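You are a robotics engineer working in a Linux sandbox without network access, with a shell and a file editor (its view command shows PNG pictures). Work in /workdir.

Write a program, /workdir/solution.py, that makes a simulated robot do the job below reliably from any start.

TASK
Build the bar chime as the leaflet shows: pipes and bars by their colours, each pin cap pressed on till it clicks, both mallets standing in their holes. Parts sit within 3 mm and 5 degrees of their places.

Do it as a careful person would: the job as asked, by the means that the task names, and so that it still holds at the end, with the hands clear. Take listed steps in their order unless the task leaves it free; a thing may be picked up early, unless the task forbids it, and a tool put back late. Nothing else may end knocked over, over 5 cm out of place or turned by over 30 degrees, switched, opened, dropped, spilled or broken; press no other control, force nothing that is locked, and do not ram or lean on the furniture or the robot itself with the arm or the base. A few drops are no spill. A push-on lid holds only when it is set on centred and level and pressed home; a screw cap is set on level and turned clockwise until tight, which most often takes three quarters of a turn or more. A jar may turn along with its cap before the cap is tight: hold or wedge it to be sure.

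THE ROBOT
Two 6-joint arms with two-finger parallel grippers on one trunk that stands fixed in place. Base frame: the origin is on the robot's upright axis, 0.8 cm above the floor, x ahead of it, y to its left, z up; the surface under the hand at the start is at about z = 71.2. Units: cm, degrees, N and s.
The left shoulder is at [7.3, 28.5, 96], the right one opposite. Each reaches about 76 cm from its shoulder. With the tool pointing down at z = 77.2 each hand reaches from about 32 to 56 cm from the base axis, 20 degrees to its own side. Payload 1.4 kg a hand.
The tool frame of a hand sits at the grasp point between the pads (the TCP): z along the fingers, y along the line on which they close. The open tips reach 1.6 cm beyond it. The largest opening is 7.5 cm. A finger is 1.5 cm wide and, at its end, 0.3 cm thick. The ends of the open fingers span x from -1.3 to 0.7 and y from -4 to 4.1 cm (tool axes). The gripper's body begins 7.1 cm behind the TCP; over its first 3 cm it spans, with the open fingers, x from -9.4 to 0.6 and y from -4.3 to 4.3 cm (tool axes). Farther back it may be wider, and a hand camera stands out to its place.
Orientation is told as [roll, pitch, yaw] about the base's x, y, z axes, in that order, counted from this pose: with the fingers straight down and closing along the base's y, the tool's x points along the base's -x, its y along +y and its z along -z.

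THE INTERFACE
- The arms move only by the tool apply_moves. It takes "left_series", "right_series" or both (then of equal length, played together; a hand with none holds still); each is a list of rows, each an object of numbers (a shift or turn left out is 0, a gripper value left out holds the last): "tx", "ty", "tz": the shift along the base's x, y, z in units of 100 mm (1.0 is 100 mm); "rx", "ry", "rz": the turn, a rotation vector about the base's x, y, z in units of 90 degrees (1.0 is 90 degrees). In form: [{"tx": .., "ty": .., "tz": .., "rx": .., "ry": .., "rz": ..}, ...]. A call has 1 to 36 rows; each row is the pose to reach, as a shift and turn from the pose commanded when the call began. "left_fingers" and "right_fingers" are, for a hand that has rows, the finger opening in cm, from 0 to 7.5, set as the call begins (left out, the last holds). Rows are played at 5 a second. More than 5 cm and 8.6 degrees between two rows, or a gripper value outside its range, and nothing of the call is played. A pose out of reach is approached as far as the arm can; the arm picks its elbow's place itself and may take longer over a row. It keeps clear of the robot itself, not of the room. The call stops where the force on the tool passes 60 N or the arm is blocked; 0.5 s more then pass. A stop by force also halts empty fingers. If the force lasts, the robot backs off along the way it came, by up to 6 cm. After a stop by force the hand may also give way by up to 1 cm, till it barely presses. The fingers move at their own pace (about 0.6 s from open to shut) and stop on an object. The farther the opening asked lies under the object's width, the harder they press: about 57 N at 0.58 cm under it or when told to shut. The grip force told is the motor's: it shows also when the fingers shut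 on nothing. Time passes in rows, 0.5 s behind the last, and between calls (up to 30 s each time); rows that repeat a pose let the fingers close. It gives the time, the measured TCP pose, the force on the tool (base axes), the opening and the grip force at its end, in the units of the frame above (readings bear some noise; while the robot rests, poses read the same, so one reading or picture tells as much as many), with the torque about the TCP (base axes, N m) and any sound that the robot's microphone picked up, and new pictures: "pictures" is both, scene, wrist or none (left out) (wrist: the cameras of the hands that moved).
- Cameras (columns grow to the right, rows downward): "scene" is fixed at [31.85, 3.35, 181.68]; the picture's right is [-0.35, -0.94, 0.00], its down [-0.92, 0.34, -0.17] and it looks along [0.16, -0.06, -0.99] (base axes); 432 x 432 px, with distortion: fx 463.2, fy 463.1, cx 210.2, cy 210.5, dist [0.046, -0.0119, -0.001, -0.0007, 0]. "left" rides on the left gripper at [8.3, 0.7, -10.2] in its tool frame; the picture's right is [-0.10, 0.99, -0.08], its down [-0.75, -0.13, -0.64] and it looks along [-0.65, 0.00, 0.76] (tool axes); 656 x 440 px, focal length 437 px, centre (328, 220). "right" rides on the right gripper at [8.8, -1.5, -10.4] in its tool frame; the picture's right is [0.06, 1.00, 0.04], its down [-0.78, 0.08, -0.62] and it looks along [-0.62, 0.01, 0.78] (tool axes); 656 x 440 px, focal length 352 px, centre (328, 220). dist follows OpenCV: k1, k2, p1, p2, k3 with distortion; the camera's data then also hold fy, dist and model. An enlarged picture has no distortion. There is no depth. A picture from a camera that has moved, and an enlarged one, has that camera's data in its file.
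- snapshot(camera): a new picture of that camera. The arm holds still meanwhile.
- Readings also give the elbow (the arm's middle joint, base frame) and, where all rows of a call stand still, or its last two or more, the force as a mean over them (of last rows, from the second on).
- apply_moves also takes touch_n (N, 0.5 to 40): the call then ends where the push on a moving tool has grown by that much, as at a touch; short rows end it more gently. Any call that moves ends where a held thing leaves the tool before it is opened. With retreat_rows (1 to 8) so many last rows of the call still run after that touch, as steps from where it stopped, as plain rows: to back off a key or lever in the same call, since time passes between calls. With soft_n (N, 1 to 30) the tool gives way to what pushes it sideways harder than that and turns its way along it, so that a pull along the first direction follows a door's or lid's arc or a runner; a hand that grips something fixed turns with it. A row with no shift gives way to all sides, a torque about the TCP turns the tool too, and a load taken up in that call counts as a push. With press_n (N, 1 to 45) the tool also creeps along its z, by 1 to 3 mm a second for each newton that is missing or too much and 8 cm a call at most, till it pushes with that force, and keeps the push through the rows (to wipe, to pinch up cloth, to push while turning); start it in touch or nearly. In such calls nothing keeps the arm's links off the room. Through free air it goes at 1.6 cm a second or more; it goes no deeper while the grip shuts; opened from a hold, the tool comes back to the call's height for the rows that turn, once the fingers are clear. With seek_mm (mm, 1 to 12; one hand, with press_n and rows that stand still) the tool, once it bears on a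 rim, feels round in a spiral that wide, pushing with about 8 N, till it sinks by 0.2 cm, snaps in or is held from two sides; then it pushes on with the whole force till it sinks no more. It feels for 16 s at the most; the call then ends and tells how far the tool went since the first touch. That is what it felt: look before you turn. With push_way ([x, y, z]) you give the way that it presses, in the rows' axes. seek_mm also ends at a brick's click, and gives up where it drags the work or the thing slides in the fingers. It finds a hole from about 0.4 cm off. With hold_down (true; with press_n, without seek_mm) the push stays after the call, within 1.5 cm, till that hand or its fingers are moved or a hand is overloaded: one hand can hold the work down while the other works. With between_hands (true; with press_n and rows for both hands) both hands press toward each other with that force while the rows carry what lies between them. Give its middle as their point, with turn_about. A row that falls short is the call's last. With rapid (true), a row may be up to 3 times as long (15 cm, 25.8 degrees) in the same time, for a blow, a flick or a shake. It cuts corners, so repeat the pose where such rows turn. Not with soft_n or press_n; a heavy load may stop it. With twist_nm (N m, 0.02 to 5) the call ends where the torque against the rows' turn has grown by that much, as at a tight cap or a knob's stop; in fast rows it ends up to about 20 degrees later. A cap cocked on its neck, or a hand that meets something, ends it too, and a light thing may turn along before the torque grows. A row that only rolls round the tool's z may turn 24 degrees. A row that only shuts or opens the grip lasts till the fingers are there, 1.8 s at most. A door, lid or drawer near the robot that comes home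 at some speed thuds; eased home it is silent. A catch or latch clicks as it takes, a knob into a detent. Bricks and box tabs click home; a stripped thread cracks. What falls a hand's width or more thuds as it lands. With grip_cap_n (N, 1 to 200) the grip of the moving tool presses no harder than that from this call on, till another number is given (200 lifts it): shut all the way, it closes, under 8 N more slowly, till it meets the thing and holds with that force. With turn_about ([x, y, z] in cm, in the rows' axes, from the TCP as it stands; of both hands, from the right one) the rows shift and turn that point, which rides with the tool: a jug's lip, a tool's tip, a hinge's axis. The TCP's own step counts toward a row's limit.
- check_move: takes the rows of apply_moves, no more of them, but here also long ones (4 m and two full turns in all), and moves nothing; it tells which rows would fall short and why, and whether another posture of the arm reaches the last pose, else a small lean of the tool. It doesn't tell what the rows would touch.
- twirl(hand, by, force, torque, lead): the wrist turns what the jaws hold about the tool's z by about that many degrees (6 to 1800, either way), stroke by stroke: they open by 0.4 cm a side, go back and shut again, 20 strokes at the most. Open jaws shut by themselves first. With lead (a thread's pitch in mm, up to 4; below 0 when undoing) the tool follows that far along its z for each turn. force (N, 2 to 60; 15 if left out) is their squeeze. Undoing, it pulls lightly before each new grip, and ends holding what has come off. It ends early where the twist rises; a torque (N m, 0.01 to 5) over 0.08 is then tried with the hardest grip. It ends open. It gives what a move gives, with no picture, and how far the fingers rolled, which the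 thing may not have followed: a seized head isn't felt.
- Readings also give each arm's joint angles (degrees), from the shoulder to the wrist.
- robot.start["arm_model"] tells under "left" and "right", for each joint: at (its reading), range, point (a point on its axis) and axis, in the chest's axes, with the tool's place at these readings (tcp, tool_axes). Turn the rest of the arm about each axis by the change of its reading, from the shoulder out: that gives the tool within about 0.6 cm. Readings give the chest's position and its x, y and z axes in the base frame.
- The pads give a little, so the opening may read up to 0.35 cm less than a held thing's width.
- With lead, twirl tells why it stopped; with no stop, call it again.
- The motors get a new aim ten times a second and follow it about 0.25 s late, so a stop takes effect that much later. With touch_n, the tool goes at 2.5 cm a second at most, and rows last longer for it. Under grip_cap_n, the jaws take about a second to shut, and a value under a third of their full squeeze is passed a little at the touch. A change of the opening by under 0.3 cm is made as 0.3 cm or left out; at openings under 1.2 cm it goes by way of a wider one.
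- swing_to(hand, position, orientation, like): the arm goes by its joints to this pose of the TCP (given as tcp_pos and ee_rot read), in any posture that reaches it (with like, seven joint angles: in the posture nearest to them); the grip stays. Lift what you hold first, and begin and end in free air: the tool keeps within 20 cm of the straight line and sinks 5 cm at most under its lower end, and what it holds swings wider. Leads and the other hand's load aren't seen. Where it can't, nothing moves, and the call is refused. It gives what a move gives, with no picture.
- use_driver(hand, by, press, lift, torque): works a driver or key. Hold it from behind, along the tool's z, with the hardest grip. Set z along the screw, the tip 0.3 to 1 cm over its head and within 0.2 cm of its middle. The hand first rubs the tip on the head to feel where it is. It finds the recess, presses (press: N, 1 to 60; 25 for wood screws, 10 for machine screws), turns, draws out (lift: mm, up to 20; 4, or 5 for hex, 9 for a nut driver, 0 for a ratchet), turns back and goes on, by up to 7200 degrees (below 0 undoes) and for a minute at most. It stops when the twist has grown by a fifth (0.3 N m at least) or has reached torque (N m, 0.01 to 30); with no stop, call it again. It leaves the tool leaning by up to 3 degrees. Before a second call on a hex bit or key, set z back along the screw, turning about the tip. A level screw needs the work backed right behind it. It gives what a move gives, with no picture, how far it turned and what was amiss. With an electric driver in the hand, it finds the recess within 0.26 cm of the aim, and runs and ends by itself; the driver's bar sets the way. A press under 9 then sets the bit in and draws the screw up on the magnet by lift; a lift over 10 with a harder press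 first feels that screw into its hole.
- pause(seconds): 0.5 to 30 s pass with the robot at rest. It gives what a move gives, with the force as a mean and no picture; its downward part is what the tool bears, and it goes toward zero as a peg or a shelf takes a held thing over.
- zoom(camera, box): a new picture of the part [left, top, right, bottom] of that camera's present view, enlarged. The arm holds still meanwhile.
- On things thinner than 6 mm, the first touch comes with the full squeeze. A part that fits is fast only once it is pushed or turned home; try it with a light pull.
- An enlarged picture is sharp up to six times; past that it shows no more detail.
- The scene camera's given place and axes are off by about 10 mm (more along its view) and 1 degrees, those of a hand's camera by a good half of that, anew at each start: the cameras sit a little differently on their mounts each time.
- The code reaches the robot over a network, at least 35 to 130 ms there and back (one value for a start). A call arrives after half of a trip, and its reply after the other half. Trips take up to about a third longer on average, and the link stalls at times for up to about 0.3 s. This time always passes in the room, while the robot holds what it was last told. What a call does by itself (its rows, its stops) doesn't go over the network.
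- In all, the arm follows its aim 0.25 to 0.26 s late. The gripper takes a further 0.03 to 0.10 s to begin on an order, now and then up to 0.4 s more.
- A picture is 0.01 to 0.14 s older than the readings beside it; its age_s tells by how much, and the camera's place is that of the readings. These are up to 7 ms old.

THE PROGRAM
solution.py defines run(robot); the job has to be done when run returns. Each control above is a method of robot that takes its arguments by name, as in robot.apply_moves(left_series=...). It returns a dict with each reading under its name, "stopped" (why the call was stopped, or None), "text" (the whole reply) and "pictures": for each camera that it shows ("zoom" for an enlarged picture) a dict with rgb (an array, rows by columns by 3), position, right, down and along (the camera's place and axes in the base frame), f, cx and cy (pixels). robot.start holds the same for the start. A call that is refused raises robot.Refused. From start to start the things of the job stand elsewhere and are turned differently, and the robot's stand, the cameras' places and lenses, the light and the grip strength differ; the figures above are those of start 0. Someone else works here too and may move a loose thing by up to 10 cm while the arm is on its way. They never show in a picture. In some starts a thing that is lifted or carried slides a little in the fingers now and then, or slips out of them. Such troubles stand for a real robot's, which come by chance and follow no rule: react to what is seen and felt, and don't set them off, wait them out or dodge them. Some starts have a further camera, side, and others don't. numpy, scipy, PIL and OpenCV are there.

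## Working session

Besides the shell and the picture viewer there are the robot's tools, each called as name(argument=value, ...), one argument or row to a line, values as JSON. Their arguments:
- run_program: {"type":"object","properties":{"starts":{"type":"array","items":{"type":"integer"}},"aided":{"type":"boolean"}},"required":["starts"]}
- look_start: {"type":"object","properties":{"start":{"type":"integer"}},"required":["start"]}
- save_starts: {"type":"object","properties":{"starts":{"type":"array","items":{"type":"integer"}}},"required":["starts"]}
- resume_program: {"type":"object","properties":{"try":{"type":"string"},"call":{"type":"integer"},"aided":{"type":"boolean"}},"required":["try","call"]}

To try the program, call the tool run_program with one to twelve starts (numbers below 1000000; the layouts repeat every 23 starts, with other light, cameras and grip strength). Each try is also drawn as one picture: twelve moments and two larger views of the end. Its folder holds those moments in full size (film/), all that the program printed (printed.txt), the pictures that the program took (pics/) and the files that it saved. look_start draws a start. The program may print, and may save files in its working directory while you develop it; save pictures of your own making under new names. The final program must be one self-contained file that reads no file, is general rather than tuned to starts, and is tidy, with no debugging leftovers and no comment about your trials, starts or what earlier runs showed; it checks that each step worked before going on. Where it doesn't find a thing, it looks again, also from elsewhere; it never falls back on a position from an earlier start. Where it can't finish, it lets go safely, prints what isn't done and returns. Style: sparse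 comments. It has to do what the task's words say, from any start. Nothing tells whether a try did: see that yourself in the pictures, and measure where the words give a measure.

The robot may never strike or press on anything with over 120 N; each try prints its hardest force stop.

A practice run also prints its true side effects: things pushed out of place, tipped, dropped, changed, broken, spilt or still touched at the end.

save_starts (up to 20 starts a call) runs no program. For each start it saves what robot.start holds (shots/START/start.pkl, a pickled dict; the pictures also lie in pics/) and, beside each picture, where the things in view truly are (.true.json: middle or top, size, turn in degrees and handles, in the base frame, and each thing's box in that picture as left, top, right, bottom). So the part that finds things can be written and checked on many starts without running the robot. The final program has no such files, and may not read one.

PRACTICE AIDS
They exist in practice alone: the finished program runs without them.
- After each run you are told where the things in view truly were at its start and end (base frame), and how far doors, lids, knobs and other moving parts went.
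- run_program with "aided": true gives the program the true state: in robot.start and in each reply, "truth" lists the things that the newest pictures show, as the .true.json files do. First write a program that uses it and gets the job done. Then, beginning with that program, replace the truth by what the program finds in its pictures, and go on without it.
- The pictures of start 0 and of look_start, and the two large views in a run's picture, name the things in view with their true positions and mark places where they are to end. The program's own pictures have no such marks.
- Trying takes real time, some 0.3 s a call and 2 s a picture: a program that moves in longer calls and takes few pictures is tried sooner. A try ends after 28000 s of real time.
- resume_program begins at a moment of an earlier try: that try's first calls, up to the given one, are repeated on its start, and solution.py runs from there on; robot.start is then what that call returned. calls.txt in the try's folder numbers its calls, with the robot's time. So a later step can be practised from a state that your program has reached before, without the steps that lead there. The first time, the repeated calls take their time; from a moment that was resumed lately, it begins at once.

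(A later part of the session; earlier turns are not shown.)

View /workdir/m.png

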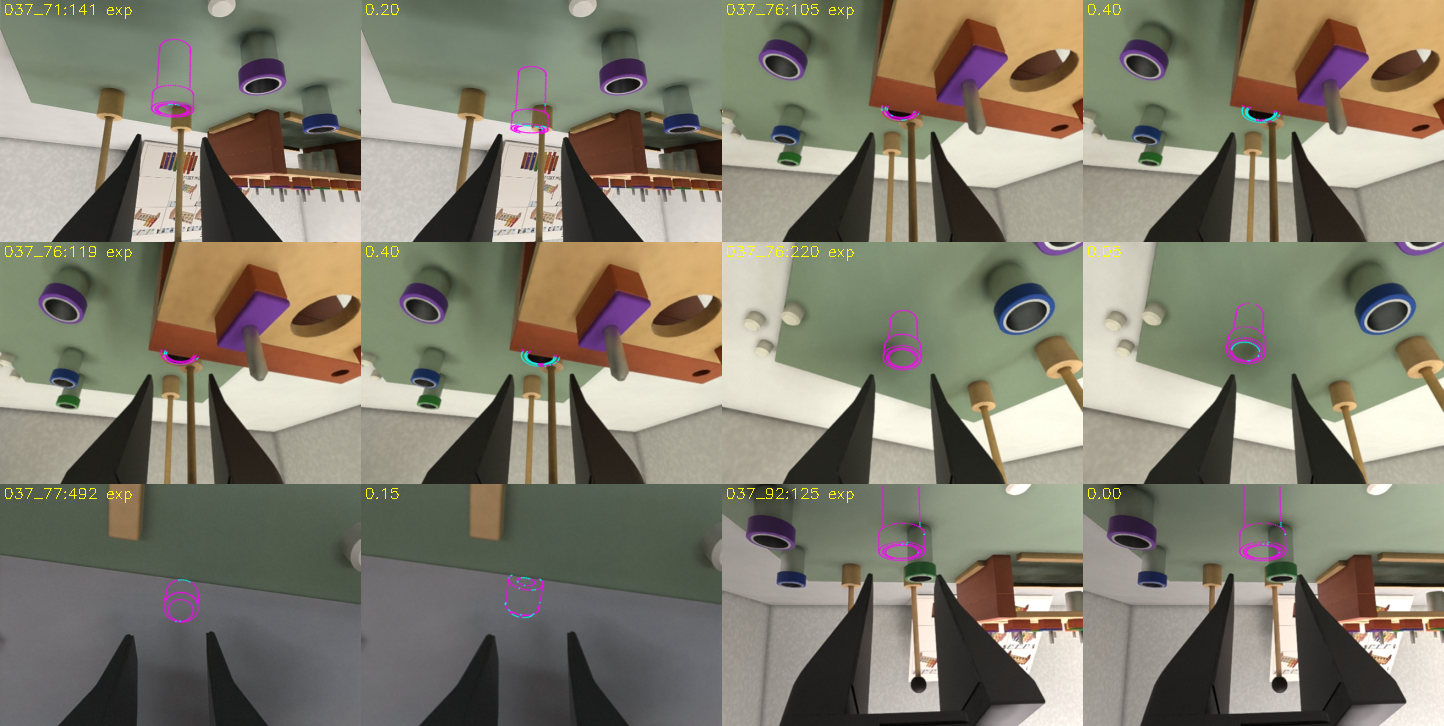

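```bash
cd /workdir && wc -l src/*.py && cat build.sh
```

```text
   508 src/1_vis.py
   222 src/2_kit.py
   253 src/3_arm.py
   325 src/4_bench.py
   220 src/5_plan.py
   265 src/6_eyes.py
   233 src/7_job.py
  2026 total
#!/bin/sh
cd /workdir; cat src/*.py "$@" > solution.py
```

```bash
cd /workdir && cat src/7_job.py
```

```text
# ---------------------------------------------------------------- the job

class Job(Eyes):
    def pick(self, move, part):
        """Takes the part up; gives False if it lies so differently that the grip has to be planned anew."""
        arm, opening = move.arm, part.width + 2 * SLACK
        self.reach(arm, raised(move.pick, RISE), opening)
        arm.fingers(opening)
        planned = part.spun_like(move.pick @ inv(move.grip))
        self.locate(arm, part)
        part.T = part.spun_like(planned)
        if (np.abs(offset(part.T, planned)) > [1.5, 1.5, 1.1, 15, 15, 15]).any():
            return False
        T = part.T @ inv(planned) @ move.pick
        arm.dip(T, 2.4, -0.15)
        arm.fingers(0, grip_cap_n=200)
        if abs(arm.width - part.width) > 0.5:
            arm.fingers(opening)
            raise Trouble(f"the {part.name} is not in the fingers")
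        hold = inv(arm.T) @ part.T
        arm.load, arm.hold = part, nudged(hold, np.r_[0, -hold[1, 3], 0, swing(hold[:3, 1], (0, 1, 0))])
        for shift in self.bench.lift_off(part):
            arm.glide(pose(shift) @ T)
        return True

    def gauge(self, arm):
        """The held part's pose in the tool's axes, with what the arm is off by here."""
        part, axes = arm.load, block_diag(arm.T[:3, :3], arm.T[:3, :3])
        part.T = arm.T @ arm.hold
        if self.sight(arm, part, axes @ loose((0.3, 0.15, 0.3), (2, 4, 2)) @ axes.T) < 0.4:
            raise Trouble(f"the {part.name} is not to be seen in the fingers")
        return inv(arm.T) @ part.T

    def entered(self, part, seat):
        mouths = np.array(part.mouths())
        points = carry(seat, part.foot) + mouths[:, :1] * self.bench.T[:3, 0]
        shifts = carry(part.T @ inv(seat), points) - points
        return (shifts[:, 2] < mouths[:, 1] - 0.25).all() and np.abs(shifts[:, :2]).max() < 0.4

    def insert(self, arm, seat):
        """Brings the held part into its hole or onto its pins; gives the tool's pose at the first touch."""
        part, point, lags = arm.load, self.bench.mouth(arm.load), []
        rim = raised(seat, part.entry)
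        T = rim @ inv(arm.hold)
        self.reach(arm, raised(T, 2.6))
        part.T = raised(rim, 1.5)
        self.watch(arm, raised(T, -part.entry), point)
        observer = self.plan.other(arm) if self.watching else arm
        depth = unit((point - (observer.T @ observer.mount)[:3, 3]) * [1, 1, 0])  # the way that is seen least well
        skid, end = arm.skid(T, carry(arm.hold, part.foot)), float(part.mouths()[-1][1]) - part.entry - 0.95
        for trim in (0, 0, 0, 0.15, -0.15, 0, 0.3, -0.3, 0.45, -0.45):
            lags += arm.dip(T, 2.6, 1.5, carry(arm.hold, part.foot))
            T = pose(trim * depth - 0.2 * skid - np.mean(lags, axis=0)) @ rim @ inv(self.gauge(arm))
            arm.dip(T, 1.2, end)
            self.gauge(arm)
            if not self.entered(part, seat) and np.hypot(*(carry(part.T, part.foot) - point)[:2]) < 0.3:
                arm.glide(pose(-skid) @ raised(T, end - 0.4), 0.3)  # frees a part wedged against the far side
                self.gauge(arm)
            if arm.clicked or self.entered(part, seat):
                return T
        raise Trouble(f"the {part.name} doesn't go in")

    def let_go(self, arm, T):
        """Opens the fingers round the load, which then rests at T."""
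        part, arm.load = arm.load, None
        part.T = T
        arm.fingers(part.width + 2 * SLACK)

    def release(self, arm, T):
        if arm.load:
            self.let_go(arm, T)
        arm.glide(raised(arm.T, RISE))

    def stand_up(self, arm, T, seat):
        """Lets a mallet go so that it stays upright in its loose hole, and rights it if it tips."""
        mallet, head = arm.load, self.gauge(arm)[:3, 3]
        T = pose((seat[:3, 3] - carry(T, head)) * [1, 1, 0]) @ T
        for allowed in [0.17] * 7 + [0.21] * 3 + [0.25] * 2 + [np.inf]:
            arm.load = mallet
            arm.fingers(0, grip_cap_n=2)
            arm.run(arm.line(arm.true(arm.aim), T, 0.4) + arm.shaken(T, 0.5))
            arm.fingers(0, grip_cap_n=200)
            arm.run(arm.rows(arm.pushing(T, head, np.linspace(0, 1, 12)), 0.3))
            arm.run([arm.aim] * 11, mallet.width + 0.2)
            self.let_go(arm, seat)
            self.sight(arm, mallet, mallet.play)
            if self.bench.off_seat(mallet)[0] < allowed:
                return
            arm.glide(pose((mallet.T - seat)[:3, 3] * [1, 1, 0]) @ T, 0.4)

    def sits(self, arm, part):
        """Looks whether a part that was let go sits in its place."""
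        share = self.sight(arm, part, part.play)
        beside, above, lean = self.bench.off_seat(part)
        part.done = share > 0.4 and max(beside, above) < 0.27 + 0.05 * max(len(self.plan.failed) - 3, 0) and lean < 4
        return part.done

    def inspect(self, part):
        """As sits, with both hands looking from the sides."""
        self.park(self.arms[0])
        for arm in self.arms:
            self.watch(arm, arm.T, self.bench.mouth(part) + UP * 4 * isinstance(part, Mallet))
        return self.sits(self.arms[1], part)

    def fit(self, move, part):
        """Puts the held part in its place."""
        arm, seat = move.arm, raised(move.place @ inv(move.grip), -part.drop)
        arm.clicked = self.plan.other(arm).clicked = False
        home = raised(self.insert(arm, seat), part.drop - part.entry)
        arm.glide(home, 0.5)
        if isinstance(part, Cap):
            arm.press(home, arm.hold[:3, 3], [24])
        if isinstance(part, Mallet):
            self.stand_up(arm, home, seat)
        self.release(arm, seat)
        if isinstance(part, Cap):
            part.done = arm.clicked
        elif isinstance(part, Mallet):  # setting one may tip the other
            if not all(self.inspect(mallet) for mallet in [part] + [m for m in self.bench.mallets if m.done]):
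                raise Trouble("a mallet doesn't stand upright")
        elif not self.sits(arm, part):
            raise Trouble(f"the {part.name} doesn't sit in its place")

    def push_home(self, cap):
        """Presses a cap that is too tight for the grip with the shut fingertips till it clicks."""
        cap.T, point = self.bench.T @ cap.seat, self.bench.mouth(cap)
        pushes = self.plan.pushes(carry(cap.T, cap.high * UP))[:2]
        arm, T = pushes[cap.pushed % len(pushes)]
        cap.pushed += 1
        self.reach(arm, raised(T, RISE), 0)
        self.watch(arm, T, point)
        lags = arm.dip(T, 2.6, 1.5, TIP)
        if self.sight(arm, cap, loose(0.15, 1)) < 0.55 or not self.bench.on_pin(cap):
            self.bench.misses.append((cap.name, point))
            cap.T = None
            raise Trouble("the pin cap is not on its pin")
        T = pose(((arm.T @ arm.hold - cap.T)[:3, 3] - np.mean(lags, axis=0))) @ T
        arm.dip(T, 1.2, -0.2)
        arm.press(T, TIP, [38, 50, 60])
        arm.glide(raised(T, RISE))
        cap.done = any(hand.clicked for hand in self.arms) or cap.pushed > 2 and self.bench.off_seat(cap)[1] < 0.04

    def set_down(self, move):
        arm = move.arm
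        T = move.place @ inv(move.grip) @ inv(arm.hold)
        self.reach(arm, raised(T, 2.4))
        arm.dip(T, 1.8, -0.25)
        self.release(arm, move.target)

    def advance(self):
        """Carries the next part to its place, or a leg of the way."""
        part = self.bench.next_part()
        if self.bench.on_pin(part):
            self.push_home(part)
            return part.done
        if part.colour is not None and self.bench.at_seat(part, part.T[:3, 3]) and self.inspect(part):
            return True
        move = self.plan.next_move(part)
        self.plan.failed.append(move)
        if self.pick(move, part):
            if move.target is None:
                self.fit(move, part)
            else:
                self.set_down(move)
        self.plan.failed.pop()
        return part.done

    def free_hands(self):
        for arm in self.arms:
            if arm.load:
                arm.play([arm.aim] * 3)
                if arm.width > 0.45:
                    self.set_down(self.plan.way_down(arm))
                arm.load = None

    def set_up(self):
        for arm in self.arms:
            arm.fold()
        self.find_bench()
        self.calibrate()

    def place_next(self, look_first):
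        """Fits one more part, looking at things afresh whenever a step fails."""
        self.plan.failed = []
        for _ in range(15):
            try:
                if look_first:
                    self.free_hands()
                    self.survey()
                look_first = False
                if self.advance():
                    return
            except (Trouble, self.robot.Refused) as trouble:
                print(f"Looking again: {trouble}.")
                look_first = True
        raise Trouble(f"the {self.bench.next_part().name} can't be fitted")

    def build(self):
        bench = self.bench
        for kind in (bench.pipes, bench.bars, bench.caps, bench.mallets):
            for k in range(sum(not part.done for part in kind)):
                self.place_next(look_first=k == 0 or bench.next_part().T is None)

    def finish(self):
        """Lets go of whatever is held, on the mat or else on what lies under it, and draws the hands back."""
        with suppress(Trouble, self.robot.Refused):
            self.free_hands()
        for arm in self.arms:
            if arm.load:
                with suppress(Trouble, self.robot.Refused):
                    arm.play(arm.line(arm.T, raised(arm.T, self.bench.mat_z - arm.T[2, 3])), touch_n=8)
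                    self.release(arm, arm.T @ arm.hold)
        if self.plan:
            self.park_both()


def run(robot):
    job = Job(robot)
    try:
        try:
            job.set_up()
        except (Trouble, robot.Refused) as trouble:
            print(f"Looking again: {trouble}.")
            job.finish()
            job.set_up()
        job.build()
    except (Trouble, robot.Refused) as trouble:
        print(f"Stopped: {trouble}.")
    job.finish()
    left = [part.name for part in job.bench.parts if not part.done] if job.bench else ["all parts"]
    print("Not in place: " + ", ".join(left) + "." if left else "The bar chime is built.")
```

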